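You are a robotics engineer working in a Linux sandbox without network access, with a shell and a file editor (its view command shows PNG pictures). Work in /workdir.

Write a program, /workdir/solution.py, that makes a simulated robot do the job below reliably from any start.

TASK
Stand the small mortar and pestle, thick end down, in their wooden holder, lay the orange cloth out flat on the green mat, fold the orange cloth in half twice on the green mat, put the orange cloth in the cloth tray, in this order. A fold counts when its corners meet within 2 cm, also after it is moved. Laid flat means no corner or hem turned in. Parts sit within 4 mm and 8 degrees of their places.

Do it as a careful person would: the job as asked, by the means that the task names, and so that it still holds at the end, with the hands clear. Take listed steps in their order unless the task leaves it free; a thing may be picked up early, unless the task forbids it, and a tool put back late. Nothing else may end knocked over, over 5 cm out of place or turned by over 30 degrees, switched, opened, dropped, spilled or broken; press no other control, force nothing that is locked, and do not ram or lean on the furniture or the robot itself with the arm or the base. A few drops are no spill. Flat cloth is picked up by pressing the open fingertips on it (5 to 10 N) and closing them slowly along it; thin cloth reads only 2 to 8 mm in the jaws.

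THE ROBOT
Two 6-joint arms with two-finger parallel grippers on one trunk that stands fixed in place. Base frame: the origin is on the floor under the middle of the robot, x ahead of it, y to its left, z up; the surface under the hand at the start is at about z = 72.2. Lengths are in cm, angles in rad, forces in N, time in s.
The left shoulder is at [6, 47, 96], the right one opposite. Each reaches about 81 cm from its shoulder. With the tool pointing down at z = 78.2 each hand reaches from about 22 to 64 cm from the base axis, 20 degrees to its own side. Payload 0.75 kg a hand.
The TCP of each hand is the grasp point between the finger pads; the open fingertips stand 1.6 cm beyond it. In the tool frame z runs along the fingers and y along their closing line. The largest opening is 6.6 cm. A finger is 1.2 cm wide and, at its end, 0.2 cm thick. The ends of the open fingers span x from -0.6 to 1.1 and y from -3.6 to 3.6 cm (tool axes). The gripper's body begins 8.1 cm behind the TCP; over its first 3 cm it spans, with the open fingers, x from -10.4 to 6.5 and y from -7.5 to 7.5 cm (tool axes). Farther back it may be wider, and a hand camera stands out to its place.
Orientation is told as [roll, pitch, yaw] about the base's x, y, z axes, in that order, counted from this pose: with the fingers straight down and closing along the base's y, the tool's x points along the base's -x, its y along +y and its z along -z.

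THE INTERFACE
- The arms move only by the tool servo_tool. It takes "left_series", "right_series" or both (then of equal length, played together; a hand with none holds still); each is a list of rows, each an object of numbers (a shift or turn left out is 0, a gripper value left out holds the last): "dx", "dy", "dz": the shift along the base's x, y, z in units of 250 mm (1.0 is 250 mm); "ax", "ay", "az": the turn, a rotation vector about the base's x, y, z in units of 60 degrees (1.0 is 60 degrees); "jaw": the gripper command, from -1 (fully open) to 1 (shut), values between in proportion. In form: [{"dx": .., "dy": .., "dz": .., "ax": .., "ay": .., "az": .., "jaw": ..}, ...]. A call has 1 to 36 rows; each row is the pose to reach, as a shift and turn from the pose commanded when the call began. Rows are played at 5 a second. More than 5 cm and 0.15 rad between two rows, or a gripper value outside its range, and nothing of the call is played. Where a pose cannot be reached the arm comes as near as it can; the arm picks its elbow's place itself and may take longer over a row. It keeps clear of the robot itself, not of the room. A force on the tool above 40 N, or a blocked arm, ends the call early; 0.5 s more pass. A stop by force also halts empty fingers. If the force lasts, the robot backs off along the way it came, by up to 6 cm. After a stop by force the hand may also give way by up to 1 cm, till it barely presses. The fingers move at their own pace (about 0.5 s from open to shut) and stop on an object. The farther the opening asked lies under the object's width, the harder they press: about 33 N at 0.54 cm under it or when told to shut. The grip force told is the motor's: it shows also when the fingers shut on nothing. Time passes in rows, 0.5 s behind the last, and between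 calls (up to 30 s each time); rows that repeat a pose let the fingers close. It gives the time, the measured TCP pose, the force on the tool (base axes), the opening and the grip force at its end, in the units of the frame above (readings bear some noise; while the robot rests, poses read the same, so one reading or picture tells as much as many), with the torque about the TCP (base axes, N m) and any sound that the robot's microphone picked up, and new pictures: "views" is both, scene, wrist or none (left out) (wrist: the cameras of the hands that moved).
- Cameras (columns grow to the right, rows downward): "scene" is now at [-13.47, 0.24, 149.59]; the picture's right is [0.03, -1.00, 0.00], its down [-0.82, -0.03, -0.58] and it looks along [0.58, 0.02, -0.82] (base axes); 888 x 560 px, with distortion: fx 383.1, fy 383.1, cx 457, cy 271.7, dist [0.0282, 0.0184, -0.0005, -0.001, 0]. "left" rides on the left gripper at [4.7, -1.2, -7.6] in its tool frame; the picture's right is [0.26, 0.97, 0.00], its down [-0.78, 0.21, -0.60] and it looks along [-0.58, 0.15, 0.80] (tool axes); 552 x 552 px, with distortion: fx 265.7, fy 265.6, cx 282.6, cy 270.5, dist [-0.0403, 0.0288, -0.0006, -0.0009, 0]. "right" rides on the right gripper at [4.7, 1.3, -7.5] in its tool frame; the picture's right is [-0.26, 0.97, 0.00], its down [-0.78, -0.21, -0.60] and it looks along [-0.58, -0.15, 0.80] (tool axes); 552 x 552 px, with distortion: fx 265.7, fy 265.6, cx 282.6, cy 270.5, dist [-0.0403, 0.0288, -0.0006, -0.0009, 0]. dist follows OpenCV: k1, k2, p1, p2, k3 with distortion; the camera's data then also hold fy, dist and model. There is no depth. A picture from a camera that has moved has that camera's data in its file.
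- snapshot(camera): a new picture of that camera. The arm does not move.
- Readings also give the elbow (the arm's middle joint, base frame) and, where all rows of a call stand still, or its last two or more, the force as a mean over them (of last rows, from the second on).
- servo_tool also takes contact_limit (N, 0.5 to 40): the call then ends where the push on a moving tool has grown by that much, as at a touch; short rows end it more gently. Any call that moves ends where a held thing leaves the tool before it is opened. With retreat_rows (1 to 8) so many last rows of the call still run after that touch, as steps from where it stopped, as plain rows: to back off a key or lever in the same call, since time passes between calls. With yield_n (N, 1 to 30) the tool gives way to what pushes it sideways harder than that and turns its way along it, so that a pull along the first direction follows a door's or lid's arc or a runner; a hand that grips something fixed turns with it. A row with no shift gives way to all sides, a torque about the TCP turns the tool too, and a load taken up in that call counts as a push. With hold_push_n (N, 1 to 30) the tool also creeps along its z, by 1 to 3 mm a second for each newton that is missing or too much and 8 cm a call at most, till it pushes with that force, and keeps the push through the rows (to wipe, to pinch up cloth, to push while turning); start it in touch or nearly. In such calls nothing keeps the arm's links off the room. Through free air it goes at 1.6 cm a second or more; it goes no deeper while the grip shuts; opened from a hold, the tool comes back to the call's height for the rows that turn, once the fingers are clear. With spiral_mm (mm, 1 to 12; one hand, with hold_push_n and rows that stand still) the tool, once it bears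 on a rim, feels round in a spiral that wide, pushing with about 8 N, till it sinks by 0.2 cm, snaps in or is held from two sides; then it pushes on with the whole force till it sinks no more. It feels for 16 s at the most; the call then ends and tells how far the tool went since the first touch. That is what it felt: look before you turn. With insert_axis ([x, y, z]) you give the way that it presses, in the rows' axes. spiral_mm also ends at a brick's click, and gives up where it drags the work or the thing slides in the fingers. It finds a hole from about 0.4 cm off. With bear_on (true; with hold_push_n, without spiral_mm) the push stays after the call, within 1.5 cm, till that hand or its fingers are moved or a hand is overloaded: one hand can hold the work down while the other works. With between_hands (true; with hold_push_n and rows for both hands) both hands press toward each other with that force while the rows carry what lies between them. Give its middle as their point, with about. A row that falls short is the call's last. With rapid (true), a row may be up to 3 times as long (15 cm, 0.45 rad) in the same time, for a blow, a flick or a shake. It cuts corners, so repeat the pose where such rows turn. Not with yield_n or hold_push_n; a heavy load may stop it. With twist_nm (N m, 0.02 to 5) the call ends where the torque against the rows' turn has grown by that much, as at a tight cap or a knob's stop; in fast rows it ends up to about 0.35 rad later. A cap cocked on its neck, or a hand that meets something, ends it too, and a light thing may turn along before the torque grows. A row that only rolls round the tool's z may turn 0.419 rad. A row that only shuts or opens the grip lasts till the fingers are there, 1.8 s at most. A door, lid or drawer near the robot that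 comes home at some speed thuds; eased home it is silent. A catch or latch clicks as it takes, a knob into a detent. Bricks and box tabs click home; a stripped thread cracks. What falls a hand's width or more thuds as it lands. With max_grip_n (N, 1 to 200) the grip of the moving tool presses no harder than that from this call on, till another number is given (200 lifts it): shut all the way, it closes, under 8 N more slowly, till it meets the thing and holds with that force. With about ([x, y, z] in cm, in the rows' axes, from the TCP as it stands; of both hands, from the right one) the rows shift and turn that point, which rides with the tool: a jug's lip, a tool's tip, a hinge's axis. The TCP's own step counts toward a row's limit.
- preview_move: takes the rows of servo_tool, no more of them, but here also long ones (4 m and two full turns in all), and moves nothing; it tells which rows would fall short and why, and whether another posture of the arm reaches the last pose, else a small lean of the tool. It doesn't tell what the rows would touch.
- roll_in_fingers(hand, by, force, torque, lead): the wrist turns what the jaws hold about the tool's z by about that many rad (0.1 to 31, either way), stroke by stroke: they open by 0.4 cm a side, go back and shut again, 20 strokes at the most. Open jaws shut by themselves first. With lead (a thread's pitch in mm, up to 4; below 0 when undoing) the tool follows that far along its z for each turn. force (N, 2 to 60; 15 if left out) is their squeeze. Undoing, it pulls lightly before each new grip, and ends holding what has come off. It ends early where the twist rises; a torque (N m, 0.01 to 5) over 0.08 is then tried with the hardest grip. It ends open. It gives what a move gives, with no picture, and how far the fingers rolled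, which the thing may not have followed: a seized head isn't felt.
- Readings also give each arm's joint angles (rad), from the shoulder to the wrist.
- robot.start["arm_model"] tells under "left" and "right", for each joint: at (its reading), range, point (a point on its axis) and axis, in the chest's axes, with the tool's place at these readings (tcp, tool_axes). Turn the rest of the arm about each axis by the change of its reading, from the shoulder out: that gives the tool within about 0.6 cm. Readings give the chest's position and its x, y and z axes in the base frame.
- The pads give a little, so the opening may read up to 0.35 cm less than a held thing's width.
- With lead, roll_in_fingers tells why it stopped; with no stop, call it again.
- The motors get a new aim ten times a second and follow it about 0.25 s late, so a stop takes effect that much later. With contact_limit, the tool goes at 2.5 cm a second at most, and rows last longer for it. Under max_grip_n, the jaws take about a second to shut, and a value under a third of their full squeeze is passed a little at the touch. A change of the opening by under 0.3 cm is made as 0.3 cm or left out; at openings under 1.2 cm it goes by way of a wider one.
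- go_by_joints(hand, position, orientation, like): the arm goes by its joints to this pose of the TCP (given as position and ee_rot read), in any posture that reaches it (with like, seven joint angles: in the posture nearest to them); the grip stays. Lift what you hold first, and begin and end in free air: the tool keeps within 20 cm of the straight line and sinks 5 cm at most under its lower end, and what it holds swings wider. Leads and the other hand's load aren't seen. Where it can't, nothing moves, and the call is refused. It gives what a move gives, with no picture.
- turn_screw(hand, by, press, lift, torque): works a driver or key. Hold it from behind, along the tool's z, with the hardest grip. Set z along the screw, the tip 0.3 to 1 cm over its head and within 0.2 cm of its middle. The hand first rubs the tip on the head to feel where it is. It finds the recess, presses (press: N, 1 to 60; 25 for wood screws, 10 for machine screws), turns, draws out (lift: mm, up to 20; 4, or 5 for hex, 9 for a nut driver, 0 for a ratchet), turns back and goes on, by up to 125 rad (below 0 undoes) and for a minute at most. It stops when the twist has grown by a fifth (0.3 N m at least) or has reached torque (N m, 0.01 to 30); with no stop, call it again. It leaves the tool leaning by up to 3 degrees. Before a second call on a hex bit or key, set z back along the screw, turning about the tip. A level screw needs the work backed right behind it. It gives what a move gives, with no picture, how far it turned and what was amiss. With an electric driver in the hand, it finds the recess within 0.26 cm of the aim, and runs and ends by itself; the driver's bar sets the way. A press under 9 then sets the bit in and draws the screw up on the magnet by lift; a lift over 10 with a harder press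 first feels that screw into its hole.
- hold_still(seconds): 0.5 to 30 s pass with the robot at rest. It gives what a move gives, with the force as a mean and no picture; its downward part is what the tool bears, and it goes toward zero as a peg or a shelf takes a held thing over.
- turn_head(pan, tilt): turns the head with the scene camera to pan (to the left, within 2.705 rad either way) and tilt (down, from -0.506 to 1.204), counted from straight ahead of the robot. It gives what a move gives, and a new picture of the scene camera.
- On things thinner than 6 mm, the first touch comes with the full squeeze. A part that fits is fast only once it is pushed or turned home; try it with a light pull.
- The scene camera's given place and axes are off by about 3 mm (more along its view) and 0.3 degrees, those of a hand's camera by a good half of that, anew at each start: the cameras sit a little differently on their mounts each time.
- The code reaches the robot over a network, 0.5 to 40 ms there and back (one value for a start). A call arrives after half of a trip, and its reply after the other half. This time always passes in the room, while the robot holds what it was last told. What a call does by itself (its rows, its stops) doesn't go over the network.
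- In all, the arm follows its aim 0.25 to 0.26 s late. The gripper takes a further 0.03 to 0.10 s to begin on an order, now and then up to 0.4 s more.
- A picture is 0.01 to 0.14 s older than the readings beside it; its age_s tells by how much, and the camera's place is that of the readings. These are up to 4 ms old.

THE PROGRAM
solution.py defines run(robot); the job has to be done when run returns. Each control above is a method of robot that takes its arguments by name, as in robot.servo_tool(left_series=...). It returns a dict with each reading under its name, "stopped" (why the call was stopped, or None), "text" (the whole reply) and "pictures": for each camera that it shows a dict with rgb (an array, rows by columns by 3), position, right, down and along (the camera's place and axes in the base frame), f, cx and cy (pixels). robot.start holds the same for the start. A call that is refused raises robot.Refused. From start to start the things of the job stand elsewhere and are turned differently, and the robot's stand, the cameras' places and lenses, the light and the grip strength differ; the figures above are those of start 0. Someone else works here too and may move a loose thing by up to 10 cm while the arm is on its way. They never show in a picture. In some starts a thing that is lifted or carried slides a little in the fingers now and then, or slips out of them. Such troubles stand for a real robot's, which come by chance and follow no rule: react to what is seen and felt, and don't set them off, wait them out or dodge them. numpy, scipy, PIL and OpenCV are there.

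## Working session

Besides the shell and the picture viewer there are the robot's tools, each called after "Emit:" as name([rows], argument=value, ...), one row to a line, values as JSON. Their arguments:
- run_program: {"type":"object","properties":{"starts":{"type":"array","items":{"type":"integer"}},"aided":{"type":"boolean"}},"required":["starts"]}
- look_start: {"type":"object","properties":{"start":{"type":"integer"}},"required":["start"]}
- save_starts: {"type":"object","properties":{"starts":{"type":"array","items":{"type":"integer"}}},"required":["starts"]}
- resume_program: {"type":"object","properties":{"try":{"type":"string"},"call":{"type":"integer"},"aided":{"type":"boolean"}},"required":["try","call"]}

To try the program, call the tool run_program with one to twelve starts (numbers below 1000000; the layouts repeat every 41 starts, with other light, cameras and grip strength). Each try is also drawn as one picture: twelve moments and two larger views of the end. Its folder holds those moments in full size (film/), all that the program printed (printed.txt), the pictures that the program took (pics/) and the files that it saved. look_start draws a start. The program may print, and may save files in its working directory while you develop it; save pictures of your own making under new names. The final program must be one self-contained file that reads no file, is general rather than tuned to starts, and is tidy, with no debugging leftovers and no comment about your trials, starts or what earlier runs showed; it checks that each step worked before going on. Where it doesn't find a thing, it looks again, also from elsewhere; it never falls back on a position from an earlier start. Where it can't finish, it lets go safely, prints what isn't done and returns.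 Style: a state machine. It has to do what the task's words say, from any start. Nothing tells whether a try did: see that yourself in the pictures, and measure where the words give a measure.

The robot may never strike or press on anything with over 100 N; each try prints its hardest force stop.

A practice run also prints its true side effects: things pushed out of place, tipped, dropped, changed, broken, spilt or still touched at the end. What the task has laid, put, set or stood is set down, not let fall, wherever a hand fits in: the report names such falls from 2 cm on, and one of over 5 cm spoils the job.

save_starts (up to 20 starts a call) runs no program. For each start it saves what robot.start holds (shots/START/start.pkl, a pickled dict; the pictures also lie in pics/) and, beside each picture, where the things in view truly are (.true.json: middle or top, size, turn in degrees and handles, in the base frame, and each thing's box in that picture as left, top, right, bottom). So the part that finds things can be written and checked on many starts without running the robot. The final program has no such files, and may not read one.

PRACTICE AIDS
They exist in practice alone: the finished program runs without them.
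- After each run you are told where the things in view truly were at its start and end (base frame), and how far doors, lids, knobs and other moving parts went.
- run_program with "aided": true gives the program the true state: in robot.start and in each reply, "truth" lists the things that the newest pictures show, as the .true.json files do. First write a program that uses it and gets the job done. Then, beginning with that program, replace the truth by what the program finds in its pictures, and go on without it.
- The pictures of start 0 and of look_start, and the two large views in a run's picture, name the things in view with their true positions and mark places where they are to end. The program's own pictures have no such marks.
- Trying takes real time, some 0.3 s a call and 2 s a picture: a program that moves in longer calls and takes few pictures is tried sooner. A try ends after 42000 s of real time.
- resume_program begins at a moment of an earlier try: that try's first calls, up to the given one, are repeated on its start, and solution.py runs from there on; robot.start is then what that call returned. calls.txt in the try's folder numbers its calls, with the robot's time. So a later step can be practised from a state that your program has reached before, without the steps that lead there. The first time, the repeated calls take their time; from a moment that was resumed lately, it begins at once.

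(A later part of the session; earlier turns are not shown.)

```bash
cd /workdir && cat src/30_bench.py src/40_pieces.py src/45_stand.py
```

```text
# ---------------------------------------------------------------- room for the hands

def hand_points(hand_pose, opening):
    """Points on the outside of a hand: fingers, rail, camera and the bracket opposite it."""
    half = opening / 2
    side = [(x, half + 0.3, 1.6) for x in (-0.5, 1.1)] + [(x, half + 0.9, -1.0) for x in (-1.0, 1.3)]
    side += [(x, half + 2.2, -7.0) for x in (-1.5, 1.5)] + [(x, 7.5, z) for x in (-2, 2) for z in (-8.1, -10)]
    side += [(6.5, 3, -8.1), (5.5, 3, -6.8), (6.5, 3, -12), (-10.4, 2.5, -9), (-10.4, 2.5, -13), (-6, 2.5, -9)]
    points = np.vstack([side, np.array(side) * (1, -1, 1)])
    return hand_pose[:3] + (points - FINGERTIP) @ tool_axes(hand_pose).T


def hands_apart(poses):
    first, second = (hand_points(hand_pose, FULL_OPENING) for hand_pose in poses)
    return norm(first[:, None] - second).min() > 4.5 and (first.mean(0) - second.mean(0))[:2] @ (poses[0] - poses[1])[:2] > 0


class Bench:
    """What is known to stand on the table, as boxes of middle, yaw, half sizes and top."""

    def __init__(self, mat):
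        self.mat = mat
        self.boxes = {"mat": (mat[:2], mat[2], MAT_HALF, 0.0)}
        self.seated = set()

    def gap(self, name, xy):
        """How far places lie outside a thing's box."""
        if name not in self.boxes:
            return np.full(np.shape(xy)[:-1], np.inf)
        middle, yaw, half, _ = self.boxes[name]
        return (np.abs(turned(np.asarray(xy)[..., :2] - middle, -yaw)) - half).max(-1)

    def covers(self, name, xy, margin):
        return self.gap(name, xy) < margin

    def floor(self, xy):
        """The height at which things stand in these places."""
        height = np.where(self.covers("mat", xy, 0), MAT_Z, TABLE_Z)
        for name, level in (("holder", HOLDER_FLOOR), ("tray", TRAY_FLOOR)):
            height = np.where(self.covers(name, xy, 0), level, height)
        return height

    def seat(self, piece):
        """Where the foot of a piece stands in the holder."""
        middle, yaw = self.boxes["holder"][:2]
        return np.r_[middle + piece.seat_offset * heading(yaw), HOLDER_FLOOR]

    def circle_at(self, piece):
        """The circle that shows at a piece's seat."""
        return piece.top_circle if piece in self.seated else piece.seat_circle

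    def seat_seen(self, piece, xy):
        middle, *rest = self.boxes["holder"]
        self.boxes["holder"] = (middle + xy - self.seat(piece)[:2], *rest)

    def skyline(self, places, margin, ignoring):
        """Heights along a way that clear everything near it, with one rise and one fall."""
        tops = np.max([self.covers(name, places, margin) * box[3] for name, box in self.boxes.items() if name != ignoring],
                      0, initial=MAT_Z)
        return np.minimum(np.maximum.accumulate(tops), np.maximum.accumulate(tops[::-1])[::-1])

    def has_room(self, hand_pose, opening, ignoring=("cloth",), spare=0.0):
        points = hand_points(hand_pose, opening)
        x, _, z = points.T
        blocked = (x < DECK_X + spare) & (z < DECK_Z)
        blocked |= x > self.mat[0] + MAT_HALF[0] + np.where(z < MAT_Z + 4, 4, 6.5) - spare
        blocked |= (z < MAT_Z + 1.5) & (norm(points - hand_pose[:3]) > 7)
        for name, box in self.boxes.items():
            if name not in ignoring:
                blocked |= self.covers(name, points, 0.7 + spare) & (z < box[3] + 0.7)
        return not blocked.any()


def parked(hand):
    return pose((28, 44 * SIDE[hand]), 98, -0.3 * SIDE[hand])


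def reachable(rig, paths):
    return {hand: [rig.arms[hand].within_reach(each) for each in np.atleast_2d(path)] for hand, path in paths.items()}


def travel(rig, paths, **options):
    """A move that nothing should stop."""
    stopped = rig.move(reachable(rig, paths), **options)
    if stopped:
        raise Trouble(stopped)


def holds(rig, hand, least_width=0.01):
    return rig.arms[hand].opening == 0 and rig.arms[hand].width > least_width


def withdraw(rig, hands=HANDS):
    """Takes open hands up and out of the scene camera's view."""
    paths = {}
    for hand in hands:
        now = rig.arms[hand].goal
        if norm(now - parked(hand)) > 0.5:
            paths[hand] = [backed_off(now, np.clip(82 - now[2], 0, 9)), parked(hand)]
    if paths:
        travel(rig, paths)


# ---------------------------------------------------------------- seeing the holder, the tray and the stone pieces

CIRCLE = heading(np.linspace(0, 2 * np.pi, 120, endpoint=False))
TABLE_HALF = np.array([21.0, 52.0])
HOLDER_HALF = np.array([8.5, 4.0])
HOLDER_FLOOR = 72.8
HOLDER_TOP = 75.4
TRAY_HALF = np.array([10.05, 10.3])
TRAY_FLOOR = 72.4
TRAY_RIM = 74.5


class Piece:
    """A turned stone piece: its radii by height, the circle on its top, where it is held, and its seat in the holder."""

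    def __init__(self, name, profile, top_circle, held_at, bite, seat_offset, seat_circle):
        self.name, self.top_circle, self.held_at, self.bite = name, top_circle, held_at, bite
        self.seat_offset, self.seat_circle = seat_offset, seat_circle
        self.heights, self.radii = np.array(profile).T
        self.height, self.radius = self.heights.max(), self.radii.max()
        self.width = 2 * np.interp(held_at, self.heights, self.radii)
        self.opening = min(self.width + 2.6, FULL_OPENING)

    def box(self, foot, axis):
        reach = axis[:2] * self.height / 2
        return foot[:2] + reach, bearing(axis), (norm(reach) + self.radius, self.radius), (foot + self.surface(axis))[:, 2].max()

    def surface(self, axis, share=1.0, around=24):
        """Points on the piece with its foot at the origin."""
        side = unit(np.cross(axis, UP + (0.01, 0, 0)))
        ring = CIRCLE[::len(CIRCLE) // around] @ [side, np.cross(axis, side)]
        return (self.heights[:, None, None] * axis + share * self.radii[:, None, None] * ring).reshape(-1, 3)


# A circle is a radius and a height; it is darker inside than outside, or brighter if the radius is below zero.
MORTAR = Piece("mortar", [(0.1, 2.25), (1.3, 2.3), (1.9, 2.65), (3.3, 2.8)], top_circle=(2.28, 3.3),
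               held_at=2.6, bite=1.25, seat_offset=4.1, seat_circle=(2.47, 1.03))
PESTLE = Piece("pestle", [(0.1, 0.75), (0.6, 0.97), (2.2, 1.0), (3.6, 0.8), (5.2, 0.65), (6.6, 0.72), (7, 0.52)],
               top_circle=(-0.55, 7.0), held_at=5.4, bite=1.8, seat_offset=-4.8, seat_circle=(1.07, 2.37))
PIECES = (MORTAR, PESTLE)
LYING = list(np.column_stack([CIRCLE[::10], np.zeros(12)]))


def outline_scores(view, grid, outline, feature, weights):
    """How well an outline fits a feature of the picture's brightness, with its middle at each point of a level grid."""
    step = grid[0, 1, 0] - grid[0, 0, 0]
    margin = int(np.abs(outline).max() / step) + 2
    wider = np.pad(grid, ((margin, margin), (margin, margin), (0, 0)), "reflect", reflect_type="odd")
    plan = feature(cv2.GaussianBlur(sample(np.log(sum(channels(view, 0.6))), view.pixels(wider)), (0, 0), 0.8))
    kernel = np.zeros((2 * margin + 1,) * 2 + plan.shape[2:], np.float32)
    columns, rows = np.round(outline / step).astype(int).T + margin
    np.add.at(kernel, (rows, columns), weights / len(outline))
    return cv2.matchTemplate(plan, kernel, cv2.TM_CCORR)


def slopes(level):
    slope = np.stack(np.gradient(level)[::-1], -1)
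    return slope / np.hypot(norm(slope), 0.025)[..., None]


def dark_bands(level):
    return np.tanh(cv2.morphologyEx(level, cv2.MORPH_BLACKHAT, disk(6)) / 0.15)


def circle_scores(view, grid, circle, slope=(0.0, 0.0)):
    radius, height = circle
    sight = grid.mean((0, 1)) + height * UP - view.place
    outline = CIRCLE - np.outer(CIRCLE @ slope, sight[:2] / sight[2] + np.divide(slope, 2))
    return outline_scores(view, grid + height * UP, radius * outline, slopes, CIRCLE)


def best_of(grid, scores):
    best = np.unravel_index(scores.argmax(), scores.shape)
    return scores[best], grid[best][:2]


def find_circle(view, near, reach, circle, slope=(0.0, 0.0)):
    """Score and middle of a circle above a point or near it."""
    grid = grid_round(near, (reach, reach), 0.04, near[2])
    return best_of(grid, circle_scores(view, grid, circle, slope))


def find_holder(view, bench):
    """Middle and yaw of the holder, from its empty socket and from its ring or the mortar in it."""
    grid = grid_round(bench.mat[:2] - (0, 28), (22, 26), 0.125, HOLDER_FLOOR)
    red, green, _ = channels(view, 2.0)
    sockets, rings = (circle_scores(view, grid, circle) * (sample(red / green, view.pixels(grid + circle[1] * UP)) > 1.12)
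                      for circle in (PESTLE.seat_circle, MORTAR.seat_circle))
    rings = np.maximum(rings, circle_scores(view, grid, MORTAR.top_circle) * (MORTAR in bench.seated))
    socket_score, socket = best_of(grid, sockets)
    spaced = np.abs(norm(grid[..., :2] - socket) - MORTAR.seat_offset + PESTLE.seat_offset) < 0.4
    ring_score, ring = best_of(grid, rings * spaced)
    if min(socket_score, ring_score) < 0.35:
        return None
    return socket - PESTLE.seat_offset * unit(ring - socket), bearing(ring - socket)


def find_tray(view, bench):
    """Middle and yaw of the tray, from the shade on its four walls."""
    grid = grid_round(bench.mat[:2] - (0, 30), (15, 15), 0.25, (TRAY_RIM + TRAY_FLOOR) / 2)
    walls = (MAT_NORMALS[:, None] + np.linspace(-0.9, 0.9, 30)[:, None] * left_of(MAT_NORMALS)[:, None]) * TRAY_HALF
    fits = []
    for yaw in np.linspace(-0.56, 0.56, 29):
        sides = [outline_scores(view, grid, turned(0.97 * wall, yaw), dark_bands, 1.0) for wall in walls]
        fits.append((*best_of(grid, np.abs(np.prod(sides, 0)) ** 0.25), yaw))
    score, middle, yaw = max(fits, key=lambda fit: fit[0])
    return (middle, yaw) if score > 0.3 else None


def clear_of_fingers(view):
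    """The part of a hand's picture that its open fingers leave free."""
    free = np.ones(view.rgb.shape[:2], np.uint8)
    place, axes = view.tool
    for side in (1, -1):
        outline = view.pixels(place + FINGER_OUTLINE * (1, side, 1) @ axes.T)
        outline[[0, 3]] += 2000 * unit(outline[[0, 3]] - outline[[1, 2]])
        outline[[0, 3]] += 0.2 * (outline[[0, 3]] - outline[[3, 0]])
        cv2.fillConvexPoly(free, outline.astype(np.int32), 0)
    return cv2.erode(free, disk(8))


def stone_map(view, bench):
    """Two values for each pixel of a hand's picture: whether it shows cream stone, and how much it tells."""
    red, green, _ = channels(view, 1.0)
    tint = np.log(red / green)
    table = grid_round(bench.mat, TABLE_HALF, 1.0, TABLE_Z)
    bare = view.pixels(table[~bench.covers("mat", table, 1)])
    bare = bare[(np.abs(sample(green, bare) - 175) < 70) & (np.abs(sample(tint, bare)) < 0.15)]
    if len(bare) > 30:
        tint -= np.median(sample(tint, bare))
    rows, columns = np.mgrid[2:len(red):4, 2:red.shape[1]:4]
    on_mat = bench.covers("mat", view.on_plane(np.stack([columns, rows], -1), MAT_Z), -1.2).reshape(rows.shape)
    on_mat = cv2.resize(on_mat.astype(np.uint8), red.shape[::-1]) > 0
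    cream = tint / np.interp(green, (100, 160, 250), (0.1, 0.07, 0.025))
    stone = np.where(on_mat, np.interp(tint, (-0.22, -0.05), (0, 1)), np.interp(cream, (0.3, 0.7), (0, 1)))
    stone *= np.interp(tint, (0.15, 0.21), (1, 0))
    telling = np.interp(np.maximum(red, green), (40, 60), (0, 1)) * clear_of_fingers(view)
    stone = cv2.morphologyEx((stone * telling).astype(np.float32), cv2.MORPH_OPEN, disk(2))
    return np.dstack([stone, telling]).astype(np.float32)


def silhouette(view, points):
    return cv2.convexHull(np.clip(view.pixels(points), -2000, 2000).astype(np.float32))[:, 0]


def stone_score(sights, piece, foot, axis):
    """How much more stone the pictures show just inside a piece's outline than just outside it."""
    points, sums = foot + piece.surface(axis), 0
    for view, stone in sights:
        outline = resampled(silhouette(view, points), count=48)
        out = left_of(unit(np.roll(outline, 1, 0) - np.roll(outline, -1, 0))) * view.focal[0] / norm(foot - view.place)
        offsets = np.array([-0.6, -0.35, -0.15, 0.15, 0.35, 0.6])
        sums = sums + sample(stone, outline + offsets[:, None, None] * out).reshape(2, -1, 2).mean(1)
    inside, outside = sums[:, 0] / np.maximum(sums[:, 1], 0.5 + 0.2 * len(sights))
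    return inside - outside


def fit_piece(sights, piece, foot, axis, freedoms):
    """Score, foot and axis of the piece, moved till it fits the pictures best.

    The freedoms count off: shifts along x and y, a turn on the level, a shift in height, and a tilt.
    """
    def placed(values):
        x, y, swing, z, tilt = np.pad(values, (0, 5 - len(values)))
        across = np.r_[left_of(heading(bearing(axis))), 0]
        new_axis = unit(axis + (swing * across + tilt * np.cross(across, axis)) / 3)
        return foot + (x, y, z) + (axis - new_axis) * piece.height / 2, new_axis

    simplex = np.vstack([np.zeros(freedoms), 0.2 * freedoms * np.eye(freedoms)])
    fit = minimize(lambda values: -stone_score(sights, piece, *placed(values)), simplex[0], method="Nelder-Mead",
                   options={"initial_simplex": simplex, "xatol": 0.02, "fatol": 0.002, "maxfev": 45 * freedoms})
    return -fit.fun, *placed(fit.x)


def seek_piece(sights, bench, piece, near, axes, freedoms, lift=0.0):
    """Score, foot and axis of the best fit round a place."""
    grid, guesses = grid_round(near, (13, 18), 0.5, 0.0), []
    grid[..., 2] = bench.floor(grid) + lift
    for axis in axes:
        feet = grid + (1 - abs(axis[2])) * piece.radius * UP
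        points = feet[:, :, None] + piece.surface(axis, 0.7, 4)
        sums = sum(sample(stone, view.pixels(points)).mean(2) for view, stone in sights)
        scores = cv2.GaussianBlur(sums[..., 0] / (sums[..., 1] + 0.2 * len(sights)), (0, 0), 0.6)
        peaks = (scores >= cv2.dilate(scores, disk(3))) & (scores > 0.25) & (grid[..., 0] > DECK_X)
        guesses += [(score, foot, axis) for score, foot in zip(scores[peaks], feet[peaks])]
    guesses.sort(key=lambda guess: -guess[0])
    fits = [fit_piece(sights, piece, foot, axis, freedoms) for _, foot, axis in guesses[:4 + len(axes) // 2]]
    return max(fits, key=lambda fit: fit[0], default=(0.0, None, None))


def bowl_near(views, foot):
    """Where the mortar stands if the pictures agree on the rim of its bowl near a place, or None."""
    scores, middles = zip(*(find_circle(view, foot, 1.0, MORTAR.top_circle) for view in views))
    if min(scores) < 0.8 or norm(middles[0] - middles[-1]) > 0.4:
        return None
    return np.r_[np.mean(middles, 0), foot[2]]


def spot_pieces(views, bench, near, least_score):
    """Foot and axis of each piece that hand pictures show round a place: standing, lying, or leaning on something."""
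    sights, found = [(view, stone_map(view, bench)) for view in views], {}
    for piece, fallen in ((MORTAR, [UP]), (PESTLE, LYING)):
        best = seek_piece(sights, bench, piece, near, [UP], 2)
        if piece is MORTAR and 0.15 < best[0] < 0.7:
            foot = bowl_near(views, best[1])
            best = best if foot is None else (0.8, foot, UP)
        for freedoms, lift in ((3, 0.0), (5, 1.0)):
            if best[0] < 0.7:
                other = seek_piece(sights, bench, piece, near, fallen, freedoms, lift)
                best = other if other[0] > max(best[0] + 0.15, least_score + 0.08) and other[1][2] > TABLE_Z else best
        score, foot, axis = best
        if score > least_score:
            found[piece] = foot, axis
            for view, stone in sights:
                cv2.fillConvexPoly(stone, silhouette(view, foot + piece.surface(axis, 1.1)).astype(np.int32), 0)
    return found


def still_there(view, bench, piece, foot, axis):
    """Whether a last picture from close by shows a piece in its place."""
    score, seen, _ = fit_piece([(view, stone_map(view, bench))], piece, foot, axis, 2)
    bowl = bowl_near([view], foot) if piece is MORTAR else None
    if bowl is not None:
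        score, seen = 1.0, bowl
    return score > 0.25 and norm(seen - foot) < 1.4 - 0.8 * axis[2]


def seated_at(views, bench, piece):
    """Where pictures from two sides show the piece level and as deep as its seat lets it go; None if they don't."""
    def fits(slope):
        return zip(*(find_circle(view, bench.seat(piece), 1.4, piece.top_circle, slope) for view in views))

    scores, middles = fits((0.0, 0.0))
    tilted = piece is MORTAR and any(sum(next(fits(0.25 * way))) > sum(scores) for way in CIRCLE[::15])
    if tilted or min(scores) < 0.65 or norm(middles[0] - middles[1]) > 0.3:
        return None
    return np.mean(middles, 0)


# ---------------------------------------------------------------- handling the stone pieces

LOOKOUT_Z = 87.0
RELAY = np.array([28.0, 0.0, MAT_Z])
CANTS = sorted(0.15 * np.arange(-15, 16), key=abs)


def lookout(hand, place, aside=0.0):
    return pose(place[:2] + (1.5, aside), LOOKOUT_Z, -0.26 * SIDE[hand])


def views_round(rig, place):
    """Pictures of a place from either side of it."""
    hand = "left" if place[1] > 4 else "right"
    withdraw(rig, [OTHER[hand]])
    views = []
    for aside in np.copysign(6, rig.arms[hand].goal[1] - place[1]) * np.array([1, -1]):
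        now = rig.arms[hand].goal
        travel(rig, {hand: [raised(now, max(0, LOOKOUT_Z - 3 - now[2])), lookout(hand, place, aside)]},
               openings={hand: FULL_OPENING})
        views.append(rig.look(hand))
    return views


def best_hold(rig, bench, hand, piece, foot, axis, cant):
    """The pose with the most room in which the fingers hold a piece at an angle to its axis, or None."""
    usual = -0.26 * SIDE[hand]
    tilt = np.arccos(axis[2])
    if tilt < 0.15:
        ways = [(usual + turn_by, cant) for turn_by in np.linspace(-1.8, 1.8, 19)]
    else:
        ways = [(usual + wrap(bearing(-way * axis) - usual), cant + way * tilt) for way in (1, -1)]
    middle = foot + piece.held_at * axis

    def crowding(way):
        fingers = middle[:2] + np.outer((1, -1), left_of(heading(way[0]))) * piece.opening / 2
        gap = min(bench.gap(name, fingers).min() for name in ("cloth", "mortar", "pestle") if name != piece.name)
        return abs(way[0] - usual) - min(gap, 3.0)

    for yaw, pitch in sorted(ways, key=crowding):
        hold = backed_off(pose(middle, middle[2], yaw, pitch * heading(yaw)), -np.interp(abs(cant), (0, 0.7), (piece.bite, 0.5)))
        if (abs(pitch) < 1.2 and bench.has_room(hold, piece.opening, ("cloth", "holder", "tray", piece.name))
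                and all(rig.arms[hand].can_take(raised(hold, by)) for by in (0, 6))):
            return hold
    return None


def way_over(bench, piece, start, end, hanging):
    """Poses from above one pose to above another for a piece that hangs so far, as low as things allow."""
    path = np.linspace(start, end, int(norm((end - start)[:2]) / 2.5) + 2)
    path[:, 2] = bench.skyline(path, 6.5, piece.name) + hanging + 2.2
    return path


def plan_transfer(rig, bench, hand, piece, source, target):
    """The hand's poses for picking a piece up and for putting it down, or None."""
    for cant in CANTS:
        ends = [best_hold(rig, bench, hand, piece, *place, cant) for place in (source, target)]
        if all(end is not None for end in ends) \
                and all(map(rig.arms[hand].can_take, way_over(bench, piece, *ends, ends[1][2] - bench.floor(target[0])))) \
                and rig.allows(hand, [end + pose(-0.5 * AHEAD, by) for end in ends for by in (6, -0.8, 6)]):
            return ends
    return None


def pick_up(rig, bench, hand, piece, place, hold):
    """Grips a piece; returns how far the hand is off its planned hold, in the tool's axes."""
    arm = rig.arms[hand]
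    over = backed_off(hold, 4.5)
    travel(rig, {hand: [raised(over, max(0, LOOKOUT_Z - 3 - over[2])), over]}, openings={hand: FULL_OPENING})
    rig.settle([hand])
    if not still_there(rig.look(hand), bench, piece, *place):
        raise Trouble(f"the {piece.name} is not where it was")
    rig.grip({hand: piece.opening})
    if rig.move({hand: hold}, speed=5):
        raise Trouble(f"the fingers did not get round the {piece.name}")
    rig.settle([hand])
    off = (arm.measured() - hold)[:3] @ tool_axes(hold) * (1, 0, 1)
    rig.grip({hand: piece.width - 1.0}, steps=6)
    rig.grip({hand: 0.0})
    if abs(arm.width - piece.width) > 0.8:
        let_go(rig, hand, piece.opening)
        raise Trouble(f"the {piece.name} is not in the fingers")
    return off


def convey(rig, bench, hand, piece, end, hanging):
    """Carries a piece that hangs so far under the fingertips to above a pose."""
    for _ in range(3):
        path = way_over(bench, piece, rig.arms[hand].goal, end, hanging)
        stopped = any(rig.move(reachable(rig, {hand: part}), speed=14) for part in (path[0], path))
        if not holds(rig, hand, piece.width - 0.9):
            raise Trouble(f"the {piece.name} slipped out of the fingers")
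        if not stopped:
            return
    raise Trouble(f"the hand with the {piece.name} keeps being stopped")


def set_down(rig, hand, hold, rim):
    """Lowers a held piece past a rim of that height till it stands; returns how far the hand stayed above the pose."""
    arm = rig.arms[hand]
    rig.move({hand: raised(hold, rim + 2.1)}, speed=6)
    rig.settle([hand], 0.2 if rim else 0.6)
    rig.move({hand: raised(hold, rim + 1.5)}, touching=True)
    unloaded = max(arm.force[2], 0.0)
    for height in np.arange(rim + 1.15, -0.8, -0.35):
        if rig.move({hand: raised(hold, height)}, touching=True) or arm.force[2] > unloaded + (9 if rim else 4):
            break
    return arm.measured()[2] - hold[2]


def let_go(rig, hand, opening):
    """Takes the push off what has been set down, opens the fingers and draws them off."""
    rig.move({hand: rig.arms[hand].measured()}, touching=True)
    rig.grip({hand: min(rig.arms[hand].width + 0.4, opening)})
    rig.grip({hand: opening}, steps=3)
    travel(rig, {hand: backed_off(rig.arms[hand].goal, 4.5)}, speed=6)


def unload(rig, hand):
    """Lowers whatever a hand holds till it rests, and lets it go."""
    arm = rig.arms[hand]
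    height = arm.goal[2] - MAT_Z - 1.5
    if height > 1:
        set_down(rig, hand, arm.within_reach(raised(arm.goal, -height)), np.clip(height - 2.1, 0.0, 14.0))
    let_go(rig, hand, min(arm.width + 2.5, FULL_OPENING))
```

```bash
cd /workdir && cat src/50_cloth.py src/60_handle.py
```

```text
# ---------------------------------------------------------------- seeing the cloth

CLOTH_SIDE = 31.2


def warmth(view):
    """How orange each pixel is: below zero on the mat, about zero on grey, and -1 where it is as dark as a finger."""
    red, green, blue = channels(view)
    warm = np.log(red * red / (green * blue)).astype(np.float32)
    vivid = red[(warm > 0.9) & (red > 110)]
    level = np.median(vivid) if len(vivid) > 200 else 180.0
    return np.where((warm < 0) | (red > level * np.interp(warm, (0.5, 1.5), (0.7, 0.4))), np.maximum(warm, -0.9), -1)


def cloth_outline(view, bench, around=None, z=MAT_Z + 0.2):
    """Outline of the largest orange patch on the table, or round one place, as if it lay at the given height."""
    middle, half, step = (bench.mat[:2] + (1, 7), (26, 53), 0.2) if around is None else (around, (8, 8), 0.1)
    grid = grid_round(middle, half, step, z)
    mask = sample(warmth(view), view.pixels(grid)) > np.where(bench.covers("mat", grid, -1.5), 0.15, 0.52)
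    mask &= ~bench.covers("holder", grid, 1.5)
    found = outlines(cv2.morphologyEx(mask.astype(np.uint8), cv2.MORPH_CLOSE, disk(2)), 10 / step ** 2)
    if not found:
        return None
    return resampled(gaussian_filter1d(found[0] * step + grid[0, 0, :2], 1, axis=0, mode="wrap"))


def area_of(outline):
    return cv2.contourArea(outline.astype(np.float32))


def inner_angles(outline, reach=4.0):
    steps = int(reach / OUTLINE_STEP)
    return (bearing(np.roll(outline, steps, 0) - outline) - bearing(np.roll(outline, -steps, 0) - outline)) % (2 * np.pi)


def tips_of(outline):
    """Indices of the outline's pointed places."""
    angles = gaussian_filter1d(inner_angles(outline, 3.0), 1, mode="wrap")
    sharpest = np.min([np.roll(angles, k) for k in range(-8, 9)], 0)
    return np.nonzero((angles <= sharpest) & (angles < 2.6))[0]


def depth_inside(outline, points):
    contour = outline.astype(np.float32)
    return np.array([cv2.pointPolygonTest(contour, point, True) for point in np.asarray(points, float).tolist()])


def places_inside(outline, margin, step):
    low, high = outline.min(0), outline.max(0)
    places = np.mgrid[low[0]:high[0]:step, low[1]:high[1]:step].reshape(2, -1).T
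    return places[depth_inside(outline, places) > margin]


def shading(view, outline):
    """A function that tells how much darker than its level parts the cloth looks in given places."""
    red = channels(view)[0]

    def brightness(places):
        return sample(red, view.pixels(np.insert(places, 2, MAT_Z + 0.2, axis=-1)))

    level = np.percentile(brightness(places_inside(outline, 0.5, 0.8)), 65)
    return lambda places: 1 - brightness(places) / level


def likely_hems(outline, shade):
    """Stretches between tips: how unlike a whole hem, or else a diagonal, each looks, its ends, and the angles there."""
    angles = inner_angles(outline)
    for first, second in product(tips_of(outline), repeat=2):
        ends, at_ends = outline[[first, second]], angles[[first, second]]
        inward, length = left_of(unit(ends[1] - ends[0])), norm(ends[1] - ends[0])
        between = np.roll(outline, -first, 0)[:(second - first) % len(outline) + 1]
        offsets = np.abs((between - ends[0]) @ inward)
        if length > 14 and max(offsets[12], offsets[-13]) < 2.2:
            rounded = np.clip(shade(between[6:-6] + 0.5 * inward).mean() - 0.06, 0, 0.1)
            as_hem = 0.06 * abs(length - CLOTH_SIDE) + 0.2 * max(0, length - CLOTH_SIDE - 1)
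            as_hem += 0.8 * np.abs(at_ends - 1.62).sum() + 0.3 * offsets.max() + 10 * rounded
            yield min(as_hem, 1.8 + 0.1 * max(0, 38 - length) + 0.1 * offsets.max()), ends, at_ends


def rectangle_of(outline):
    """Near right, far right, far left and near left corner of the four lines that an outline follows."""
    angle = wrap(np.radians(cv2.minAreaRect(outline.astype(np.float32))[2]), np.pi / 2)
    lines = []
    for normal in turned(MAT_NORMALS, angle):
        out, along = outline @ normal, outline @ left_of(normal)
        central = np.abs(2 * along - along.max() - along.min()) < 0.8 * np.ptp(along)
        lines.append(fit_line(outline[central & (out > out.max() - 0.3 * np.ptp(out))]))
    return np.array([crossing(lines[i - 1], lines[i]) for i in range(4)])


def side_lengths(corners):
    return norm(np.roll(corners, -1, 0) - corners)


def forward_of(corners):
    return unit(corners[1] + corners[2] - corners[0] - corners[3])


def tucks_of(outline, shade, darkest):
    """Where a nearly square cloth is turned in or up: the place that it should reach, the way there, and how far."""
    corners = rectangle_of(outline)
    lengths, middle = side_lengths(corners), corners.mean(0)
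    ways = unit(np.roll(corners, -1, 0) - corners)
    shares = np.linspace(0.05, 0.95, 5)
    hems = [corners[i] + np.outer(shares * lengths[i], ways[i]) for i in range(4)]
    unevenness = [shade(hems[i] + np.arange(0.5, 4, 0.25)[:, None, None] * left_of(ways[i])).std(0).sum() for i in range(4)]
    for i in np.argsort(unevenness)[::-1]:
        missing = CLOTH_SIDE - np.interp(shares, (0, 1), lengths[[i - 1, i - 3]])
        if missing.max() > 1.4:
            out = -left_of(ways[i])
            return [(place + short * out, out, short) for place, short in zip(hems[i], missing) if short > 0.8]
    places = places_inside(outline, 0.5, 0.25)
    dark = places[(shade(places) > darkest) & (depth_inside(outline, places) < 4)]
    tucks = []
    for corner, depth in zip(corners, depth_inside(outline, corners)):
        near = norm(dark - corner) < 7
        if depth < -1.2 or near.sum() > 6:
            tucks.append((corner, unit(corner - middle), max(1.5, -depth)))
        dark = dark[~near]
    return tucks + [(place, -left_of(way), 1.5) for hem, way in zip(hems, ways) for place in hem[1:-1]
                    if np.sum(norm(dark - place) < 4) > 15]


def tip_near(view, bench, xy, reach=4.0):
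    """The cloth's tip near a place, seen from close by, or None."""
    outline = cloth_outline(view, bench, xy)
    tips = [] if outline is None else [i for i in tips_of(outline) if norm(outline[i] - xy) < reach]
    if not tips:
        return None
    angles = inner_angles(outline)
    best = min(tips, key=lambda i: norm(outline[i] - xy) + 2 * angles[i])
    sides = [fit_line(np.roll(outline, -best, 0)[way * np.arange(4, 15)]) for way in (1, -1)]
    sharp = crossing(*sides)
    return sharp if norm(sharp - outline[best]) < 1.0 else outline[best]


def edge_depths(view, corner, normals):
    """How far inside either side of a corner the thin shadow of a layer's edge runs."""
    step = 0.05
    depths = grid_round(np.full(2, 2.5), (3, 3), step, 0.0)[..., :2]
    pixels = view.pixels(np.insert(corner - depths @ normals, 2, MAT_Z + 0.3, axis=-1))
    cloth = cv2.erode((sample(warmth(view), pixels) > 0.15).astype(np.uint8), disk(5))
    level = cv2.GaussianBlur(sample(np.log(channels(view, 0.5)[0]), pixels), (0, 0), 1.0)
    slope = np.stack(np.gradient(level, step)[::-1], -1) * cloth[..., None]
    offsets, found = grid_round(np.zeros(2), (1.5, 1.5), step, 0.0)[..., :2], np.zeros(2)
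    for way in heading(np.linspace(-0.3, np.pi / 2 + 0.3, 22)):
        narrow, wide = (np.exp(-(offsets @ way / width) ** 2 - (offsets @ left_of(way)) ** 2) for width in (0.06, 0.35))
        edges = cv2.filter2D(slope @ way, -1, narrow / narrow.sum() - wide / wide.sum()) > 0.22
        found[way.argmax()] = depths[edges][:, way.argmax()].max(initial=found[way.argmax()])
    return found


def corner_outline(view, bench, corners, i):
    """The outline round a corner in a close picture, the ways out of its two sides, and where these sides cross."""
    normals = unit(corners[i] - corners[[i - 1, i - 3]])
    outline = cloth_outline(view, bench, corners[i])
    if outline is None or norm(outline - corners[i]).min() > 4:
        raise Trouble("a corner of the cloth is missing")
    near = outline[norm(outline - corners[i]) < 4.5]
    return near, normals, np.linalg.solve(normals, (near @ normals.T).max(0))


def corner_turned_in(view, bench, corners, i):
    near, _, outer = corner_outline(view, bench, corners, i)
    return norm(near - outer).min() > 1.15


def layer_ends(view, bench, corners, i):
    """The places at a corner where a close picture shows layers to end; the last is that of the top layer."""
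    near, normals, outer = corner_outline(view, bench, corners, i)
    tips = near[np.argmax(near @ (normals + 0.35 * normals[::-1]).T, 0)]
    return np.vstack([tips, outer - edge_depths(view, outer, normals) @ normals])


def corner_gap(ends, covered):
    """How far apart the layers' ends lie, among themselves and from a corner that was seen before they covered it."""
    gap = norm(ends[:, None] - ends).max()
    return gap if covered is None else max(gap, norm(ends - covered).max() - 0.4)


# ---------------------------------------------------------------- handling the cloth

LAYER = 0.2
BITE = 2.6
OVERHANG = 0.9
DEEP_OVERHANG = 2.4
PINCH_FORCE = 5.0
SLIDE_FORCE = 3.0
PRESS_DRIFT = 0.3
HEM_SLACK = 0.35
NEAR_HEM_X = 27.2
NEAR_END_X = 30.0


class Pinch:
    """A hold on a hem by a tip: one fingertip presses the cloth, and its hem climbs the other as they close."""

    GAP = 0.7
    DRAWN_TO = 2.0

    def __init__(self, hand, tip, along, out, layers, inset):
        self.hand, self.tip, self.along, self.out = hand, tip, along, out
        self.layers, self.bite, self.overhang = layers, BITE, OVERHANG
        self.hem = tip + along * inset
        self.lean, self.facing = 0.0, 1

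    @property
    def opening(self):
        return self.bite + self.GAP

    @property
    def spot(self):
        """Where the fingers meet."""
        return self.hem + self.out * (self.GAP - self.DRAWN_TO)

    def posed(self, xy, z, tilt, angle=0.0):
        """The hand's pose with the hem turned by an angle and the fingers tilted toward the way out."""
        usual = -0.8 * SIDE[self.hand]
        yaw = usual + wrap(bearing(self.facing * self.along) - usual)
        return pose(xy, z, yaw + angle, turned(self.lean * self.along + tilt * self.out, angle))

    def closing(self, opening):
        """The pose in which one fingertip is on the table and the other on the pressed cloth."""
        tilt = (0.15 * self.layers - 0.05) / max(opening, 1.5)
        middle = self.spot + self.out * min(opening / 2, self.DRAWN_TO - opening / 2)
        return self.posed(middle, MAT_Z + LAYER + 0.4 * self.lean, -tilt)

    def as_ramp(self, xy, height, opening=FULL_OPENING):
        """The pose in which the outer fingertip is in a place and its finger slopes, with the inner one above."""
        middle = self.posed(xy, MAT_Z + height, -0.55)
        across = tool_axes(middle)[:, 1]
        middle[:3] += across * np.sign(across[2]) * opening / 2
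        return middle

    def lifted(self, inward, height):
        return self.posed(self.spot - inward * self.out, MAT_Z + height, 0.0)

    def fits(self, rig, bench, most_lean=0.5, spare=0.5):
        """Leans the hand along the hem till it reaches and has room; tells whether that worked."""
        arm = rig.arms[self.hand]
        least_lean = self.lean if self.lean > 0.1 else -most_lean
        for self.lean in sorted(np.arange(least_lean, most_lean, 0.04), key=lambda lean: abs(lean - self.lean)):
            poses = [raised(self.closing(opening), -0.3) for opening in (self.opening, self.DRAWN_TO, 0.0)]
            if all(bench.has_room(each, self.opening, spare=spare - 0.5)
                   and arm.can_take(shifted(each, spare * arm.outward(each))) for each in poses):
                return True
        return False

    def aim(self, view, bench):
        """Moves the pinch to where a close picture shows its tip and hem."""
        tip = tip_near(view, bench, self.tip)
        if tip is not None:
            self.tip, self.hem = tip, self.hem + tip - self.tip
        outline = cloth_outline(view, bench, self.hem)
        edge = np.empty((0, 2)) if outline is None else outline - self.hem
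        edge = edge[(np.abs(edge @ self.along) < 0.7) & (np.abs(edge @ self.out) < 3)] @ self.out
        if not len(edge):
            raise Trouble("the cloth is not where it was")
        self.hem = self.hem + self.out * edge.max()


def inset_at(angle):
    """How far from a tip of this angle the inner fingertip is still on the cloth."""
    return 1.2 + BITE / np.tan(np.clip(angle, 0.8, np.pi / 2))


def squaring(pair):
    """The turn that brings two pinches abreast of each other."""
    return -bearing(left_of(pair[0].along))


def side_pinches(rig, bench, ends, layers, insets):
    """Pinches at both ends of a side that runs counter-clockwise round the cloth, left hand's first, or None."""
    way = unit(ends[1] - ends[0])
    for lean, *facings in product((0.05, 0.2, 0.28, 0.36, 0.45), (1, -1), (1, -1)):
        for hands in [HANDS] * int(way[1] < 0.2) + [HANDS[::-1]] * int(way[1] > -0.2):
            pair = sorted((Pinch(hand, tip, along, -left_of(way), layers, inset)
                           for hand, tip, along, inset in zip(hands, ends, (way, -way), insets)),
                          key=lambda pinch: pinch.hand)
            for pinch, facing in zip(pair, facings):
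                pinch.facing, pinch.lean = facing, lean
            if all(abs(pinch.closing(0.0)[3] + squaring(pair)) < 2 and pinch.fits(rig, bench) for pinch in pair) \
                    and hands_apart([pinch.closing(0.0) for pinch in pair]):
                return pair
    return None


def astride(rig, bench, hands, places, way, z):
    """A hand and its pose at the first place, with level fingertips that close along a way and suit all places."""
    for lean, hand, half in product(sorted(0.05 * np.arange(-13, 14), key=abs), hands, (0, np.pi)):
        usual = -0.8 * SIDE[hand]
        yaw = usual + wrap(wrap(bearing(left_of(way)) - usual, np.pi) + half)
        poses = [pose(xy, z + 0.4 * abs(lean), yaw, lean * left_of(way)) for xy in places]
        if all(bench.has_room(each, FULL_OPENING) and rig.arms[hand].can_take(raised(each, -0.5)) for each in poses):
            return hand, poses[0]
    return None, None


def touch_down(rig, starts, opening):
    """Brings the fingertips down on the cloth."""
    far = any(norm((rig.arms[hand].goal - start)[:3]) > 9 for hand, start in starts.items())
    travel(rig, {hand: [backed_off(start, 10)] * far + [raised(start, 3.5)] for hand, start in starts.items()},
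           openings=dict.fromkeys(starts, opening))
    rig.move({hand: raised(start, 0.1) for hand, start in starts.items()}, speed=6, touching=True)


def work_fingers(rig, posing, openings, force):
    """Takes pressed fingertips through a series of openings; posing gives each hand's pose for an opening."""
    end = openings[-1]
    openings = np.pad(openings, (3, 2), "edge")
    tracks = {}
    for hand, pose_at in posing.items():
        aims = rig.arms[hand].commands([pose_at(each) for each in np.r_[openings[1:], end]], pressing=True)
        tracks[hand] = [(*aim, each) for aim, each in zip(aims, openings)]
    if rig.play(tracks, hold_push_n=force):
        rig.grip(dict.fromkeys(posing, end), steps=1 + int(end))
    for hand, pose_at in posing.items():
        rig.arms[hand].goal = pose_at(end)


def hover_over(rig, bench, pinches):
    """Brings the open hands above their pinches and aims these from there."""
    hovers = {pinch.hand: backed_off(pinch.closing(pinch.opening), 7) for pinch in pinches}
    travel(rig, {hand: [raised(hover, np.clip(rig.arms[hand].goal[2] - hover[2], 0, 5)), hover]
                 for hand, hover in hovers.items()}, openings=dict.fromkeys(hovers, FULL_OPENING))
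    for pinch in pinches:
        pinch.aim(rig.look(pinch.hand), bench)


def take_hems(rig, bench, pinches):
    """Pinches hems and lifts them a little; a hand that comes up empty tries again with a larger bite."""
    for _ in range(4):
        hover_over(rig, bench, pinches)
        for pinch in pinches:
            if not pinch.fits(rig, bench, 0.7, spare=0.0):
                raise Trouble("there is no room to take the cloth")
        opening = pinches[0].opening
        touch_down(rig, {pinch.hand: pinch.closing(opening) for pinch in pinches}, opening)
        work_fingers(rig, {pinch.hand: pinch.closing for pinch in pinches}, np.linspace(opening, 0, 9), PINCH_FORCE)
        for pinch in pinches:
            drift = (rig.arms[pinch.hand].measured()[:2] - pinch.spot) @ pinch.along
            pinch.hem = pinch.hem + (max(drift, 0.0) + HEM_SLACK) * pinch.along
        for _ in range(3):
            if not rig.move(reachable(rig, {pinch.hand: raised(pinch.closing(0.0), 2.5) for pinch in pinches}), speed=8):
                break
        pinches = [pinch for pinch in pinches if not holds(rig, pinch.hand)]
        if not pinches:
            return
        for pinch in pinches:
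            pinch.bite += 0.35
    raise Trouble("the fingers do not get hold of the cloth")


def gauge_holds(rig, bench, pinches, corners):
    """Draws the cloth taut, to feel how far apart its hem lets the hands go and to see how much they have gathered."""
    taut = {pinch.hand: shifted(pinch.lifted(-1.8, 1.6), -1.3 * pinch.along) for pinch in pinches}
    rig.move(reachable(rig, taut), speed=4, touching=True)
    outline = cloth_outline(rig.look("scene"), bench)
    if outline is None:
        raise Trouble("the far hem is not in sight")
    for pinch, far, length in zip(pinches, rectangle_of(outline)[[2, 1]], side_lengths(corners)[[2, 0]]):
        fingers = rig.arms[pinch.hand].measured()[:2]
        pinch.overhang = np.clip(length - (fingers - far) @ pinch.out - 0.5, 0.5, 4.0)
        shift = ((fingers - pinch.spot) @ pinch.along + HEM_SLACK) * pinch.along
        pinch.tip, pinch.hem = pinch.tip + shift, pinch.hem + shift


def iron(rig, bench, planted, way, layers):
    """Holds the cloth down with one fingertip while the other smooths its top layer along a way, if there is room."""
    first = 1.3
    hands = sorted(HANDS, key=lambda hand: -SIDE[hand] * planted[1])
    hand, start = astride(rig, bench, hands, planted + np.outer((first, FULL_OPENING), way) / 2, way, MAT_Z + layers * LAYER)

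    def posed(opening):
        return shifted(start, way * (opening - first) / 2, way * 0.1 * layers / max(opening, 2.0))

    if hand:
        withdraw(rig, [OTHER[hand]])
        touch_down(rig, {hand: posed(first)}, first)
        work_fingers(rig, {hand: posed}, np.linspace(first, FULL_OPENING, 10), SLIDE_FORCE)
        travel(rig, {hand: raised(rig.arms[hand].goal, 3.5)})


def carry(rig, paths, speed=14.0):
    """Moves hands that hold the cloth, and makes sure that they still do."""
    paths = reachable(rig, paths)
    for _ in range(3):
        stopped = rig.move(paths, speed=speed)
        if not all(holds(rig, hand) for hand in paths):
            raise Trouble("the cloth slipped out of the fingers")
        if not stopped:
            return
        hand = next(iter(paths))
        nearest = np.argmin(norm(np.array(paths[hand])[:, :3] - rig.arms[hand].goal[:3]))
        paths = {hand: path[nearest:] for hand, path in paths.items()}
    raise Trouble(stopped)


def take_both_layers(rig, bench, corners):
    """Takes the near end of the once folded cloth by both corners, and returns the pinches.

    The right hand lifts the closed corner till the hems are taut, and the left slips a finger under both of them.
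    """
    ahead = forward_of(corners)
    opened = Pinch("left", corners[3], -left_of(ahead), -ahead, 2, 3.6)
    closed = Pinch("right", corners[0], left_of(ahead), -ahead, 2, 1.5)
    opened.lean, closed.lean, closed.facing = 0.25, 0.26, -1
    take_hems(rig, bench, [closed])
    closed.lean = 0.45
    carry(rig, {"right": closed.lifted(0.5, 2.8)}, speed=8)
    hover_over(rig, bench, [opened])
    tip = opened.tip
    drawn = ((tip - closed.tip) @ opened.along + side_lengths(corners)[3]) * opened.along
    for height in np.arange(5.0, 12.6, 1.25):
        carry(rig, {"right": closed.lifted(0.7 * height - 1, height)}, speed=8)
        tip = tip_near(rig.look("left"), bench, tip)
        if tip is None:
            raise Trouble("the open corner is not in sight")
        if (tip - opened.tip) @ opened.along > 1.3:
            break
    beside = tip + opened.along * 0.31 * ((rig.arms["right"].goal[:2] - tip) @ opened.along)
    before, under = beside - ahead, beside + ahead * ((opened.hem - beside) @ ahead + DEEP_OVERHANG)
    opened.tip, opened.hem, opened.overhang = opened.tip - drawn, opened.hem - drawn, DEEP_OVERHANG
    travel(rig, {"left": [opened.as_ramp(before - opened.along, 5), opened.as_ramp(before, 2.5),
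                          opened.as_ramp(before, 0.6)]}, speed=8)
    travel(rig, {"left": opened.as_ramp(under, 0.6)}, speed=5)
    carry(rig, {"right": [closed.lifted(1.5, 4.5), closed.lifted(1.0, 2.5)]}, speed=8)
    travel(rig, {"left": opened.as_ramp(opened.hem + (DEEP_OVERHANG + 0.3) * ahead, 0.6)}, speed=5)
    rig.move({"left": opened.as_ramp(opened.hem + DEEP_OVERHANG * ahead, 0.8, 0.0)}, openings={"left": 0.0}, least_time=2)
    rig.grip({"left": 0.0}, steps=2)
    gauge_holds(rig, bench, (opened, closed), corners)
    carry(rig, {pinch.hand: pinch.lifted(5.0, 10.0 - pinch.overhang) for pinch in (opened, closed)}, speed=8)
    if left_behind(rig.look("left"), opened):
        raise Trouble("one layer of the cloth was left behind")
    return opened, closed


def left_behind(view, pinch):
    """Whether cloth still lies where a lifted hem has been."""
    places = pinch.hem + np.mgrid[-3:0:0.2, -3:4:0.2].reshape(2, -1).T @ [pinch.out, pinch.along]
    return np.sum(sample(warmth(view), view.pixels(np.insert(places, 2, MAT_Z, axis=-1))) > 0.3) > 15


def drop_hems(rig, hands, way):
    """Opens the fingers just above the table and strokes the upright hems over, so that they fall flat."""
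    starts = {hand: rig.arms[hand].goal for hand in hands}
    rig.move(reachable(rig, {hand: shifted(start, 0.5 * way) for hand, start in starts.items()}),
             openings=dict.fromkeys(hands, 1.6))
    rig.move(reachable(rig, {hand: shifted(start, (BITE + 1.4) * way, 0.1 * way) for hand, start in starts.items()}),
             speed=6)


def slip_out(rig, way):
    """Lifts the upper of the tilted fingers and draws the lower from under the hems, which sink flat."""
    starts = {hand: arm.goal for hand, arm in rig.arms.items()}
    travel(rig, {hand: start + pose(-0.55 * way, 0.55) for hand, start in starts.items()},
           openings=dict.fromkeys(HANDS, 1.6), least_time=0.6)
    travel(rig, {hand: start + pose(3 * way, 1.8) for hand, start in starts.items()}, speed=5)


def laying_curve(run, drop):
    """Ways gone and heights left along which a hanging cloth comes down stretched."""
    shares = np.linspace(0, 1, 9)
    return zip(run * shares, drop * (1 - shares ** 1.25) ** 0.8)


def slide(rig, bench, outline, middle, goal, angle):
    """Slides the cloth under two fingertips so that its middle comes to the goal, turned by an angle."""
    spots = places_inside(outline, 2.6, 0.7) - middle
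    furthest = bench.mat[0] + MAT_HALF[0] + 1 - norm(outline - middle).max()
    detour = min(0.0, furthest - (middle[0] + goal[0]) / 2) * min(1.0, abs(angle)) * AHEAD
    shares = np.linspace(0, 1, 7)
    middles = middle + np.outer(shares, goal - middle) + np.outer(np.sin(np.pi * shares), detour)

    def path_of(hand, lean, skew):
        arm = rig.arms[hand]
        way = SIDE[hand] * heading(np.pi / 2 - angle / 2 + skew) + 0.5 * unit(goal - middle) * AHEAD * (abs(angle) < 0.2)
        for spot in spots[np.argsort(0.1 * norm(spots) - spots @ way)]:
            places = np.array([at + turned(spot, share * angle) for at, share in zip(middles, shares)])
            if norm(places - arm.shoulder[:2]).max() < 67 and places[:, 0].min() > DECK_X + 5:
                path = [arm.within_reach(pose(xy, MAT_Z + 2 * LAYER, yaw, lean * arm.outward(xy)))
                        for xy, yaw in zip(places, (shares - 0.5) * angle - 0.8 * SIDE[hand])]
                if all(bench.has_room(each, 0.0) for each in path):
                    return path
        return None

    for lean, skew in product((0.3, 0.55, 0.8), (0.0, 0.9, -0.9)):
        paths = {hand: path_of(hand, lean, skew) for hand in HANDS}
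        if all(paths.values()) and all(map(hands_apart, zip(*paths.values()))):
            break
    else:
        raise Trouble("the hands cannot slide the cloth from where it lies")
    shut = dict.fromkeys(HANDS, 0.0)
    touch_down(rig, {hand: path[0] for hand, path in paths.items()}, 0.0)
    rig.grip(shut, steps=2, hold_push_n=SLIDE_FORCE)
    taut = {hand: [shifted(each, -PRESS_DRIFT * rig.arms[hand].outward(each)) for each in path[1:]]
            for hand, path in paths.items()}
    rig.move(taut, speed=8, touching=True, hold_push_n=SLIDE_FORCE)
    withdraw(rig)


def twirl(rig, bench, middle, goal, angle):
    """Slides the folded cloth to the goal under the right hand's open fingertips, and turns it there."""
    arm = rig.arms["right"]
    yaw, z = bearing(arm.outward(middle)), bench.floor(middle) + 3 * LAYER
    path = reachable(rig, {"right": [pose(middle, z, yaw), pose(goal, z, yaw + 0.2 * angle), pose(goal, z, yaw + angle)]})
    touch_down(rig, {"right": path["right"][0]}, FULL_OPENING)
    rig.grip({"right": FULL_OPENING}, steps=2, hold_push_n=SLIDE_FORCE)
    rig.move(path, speed=8, touching=True, hold_push_n=SLIDE_FORCE)
```

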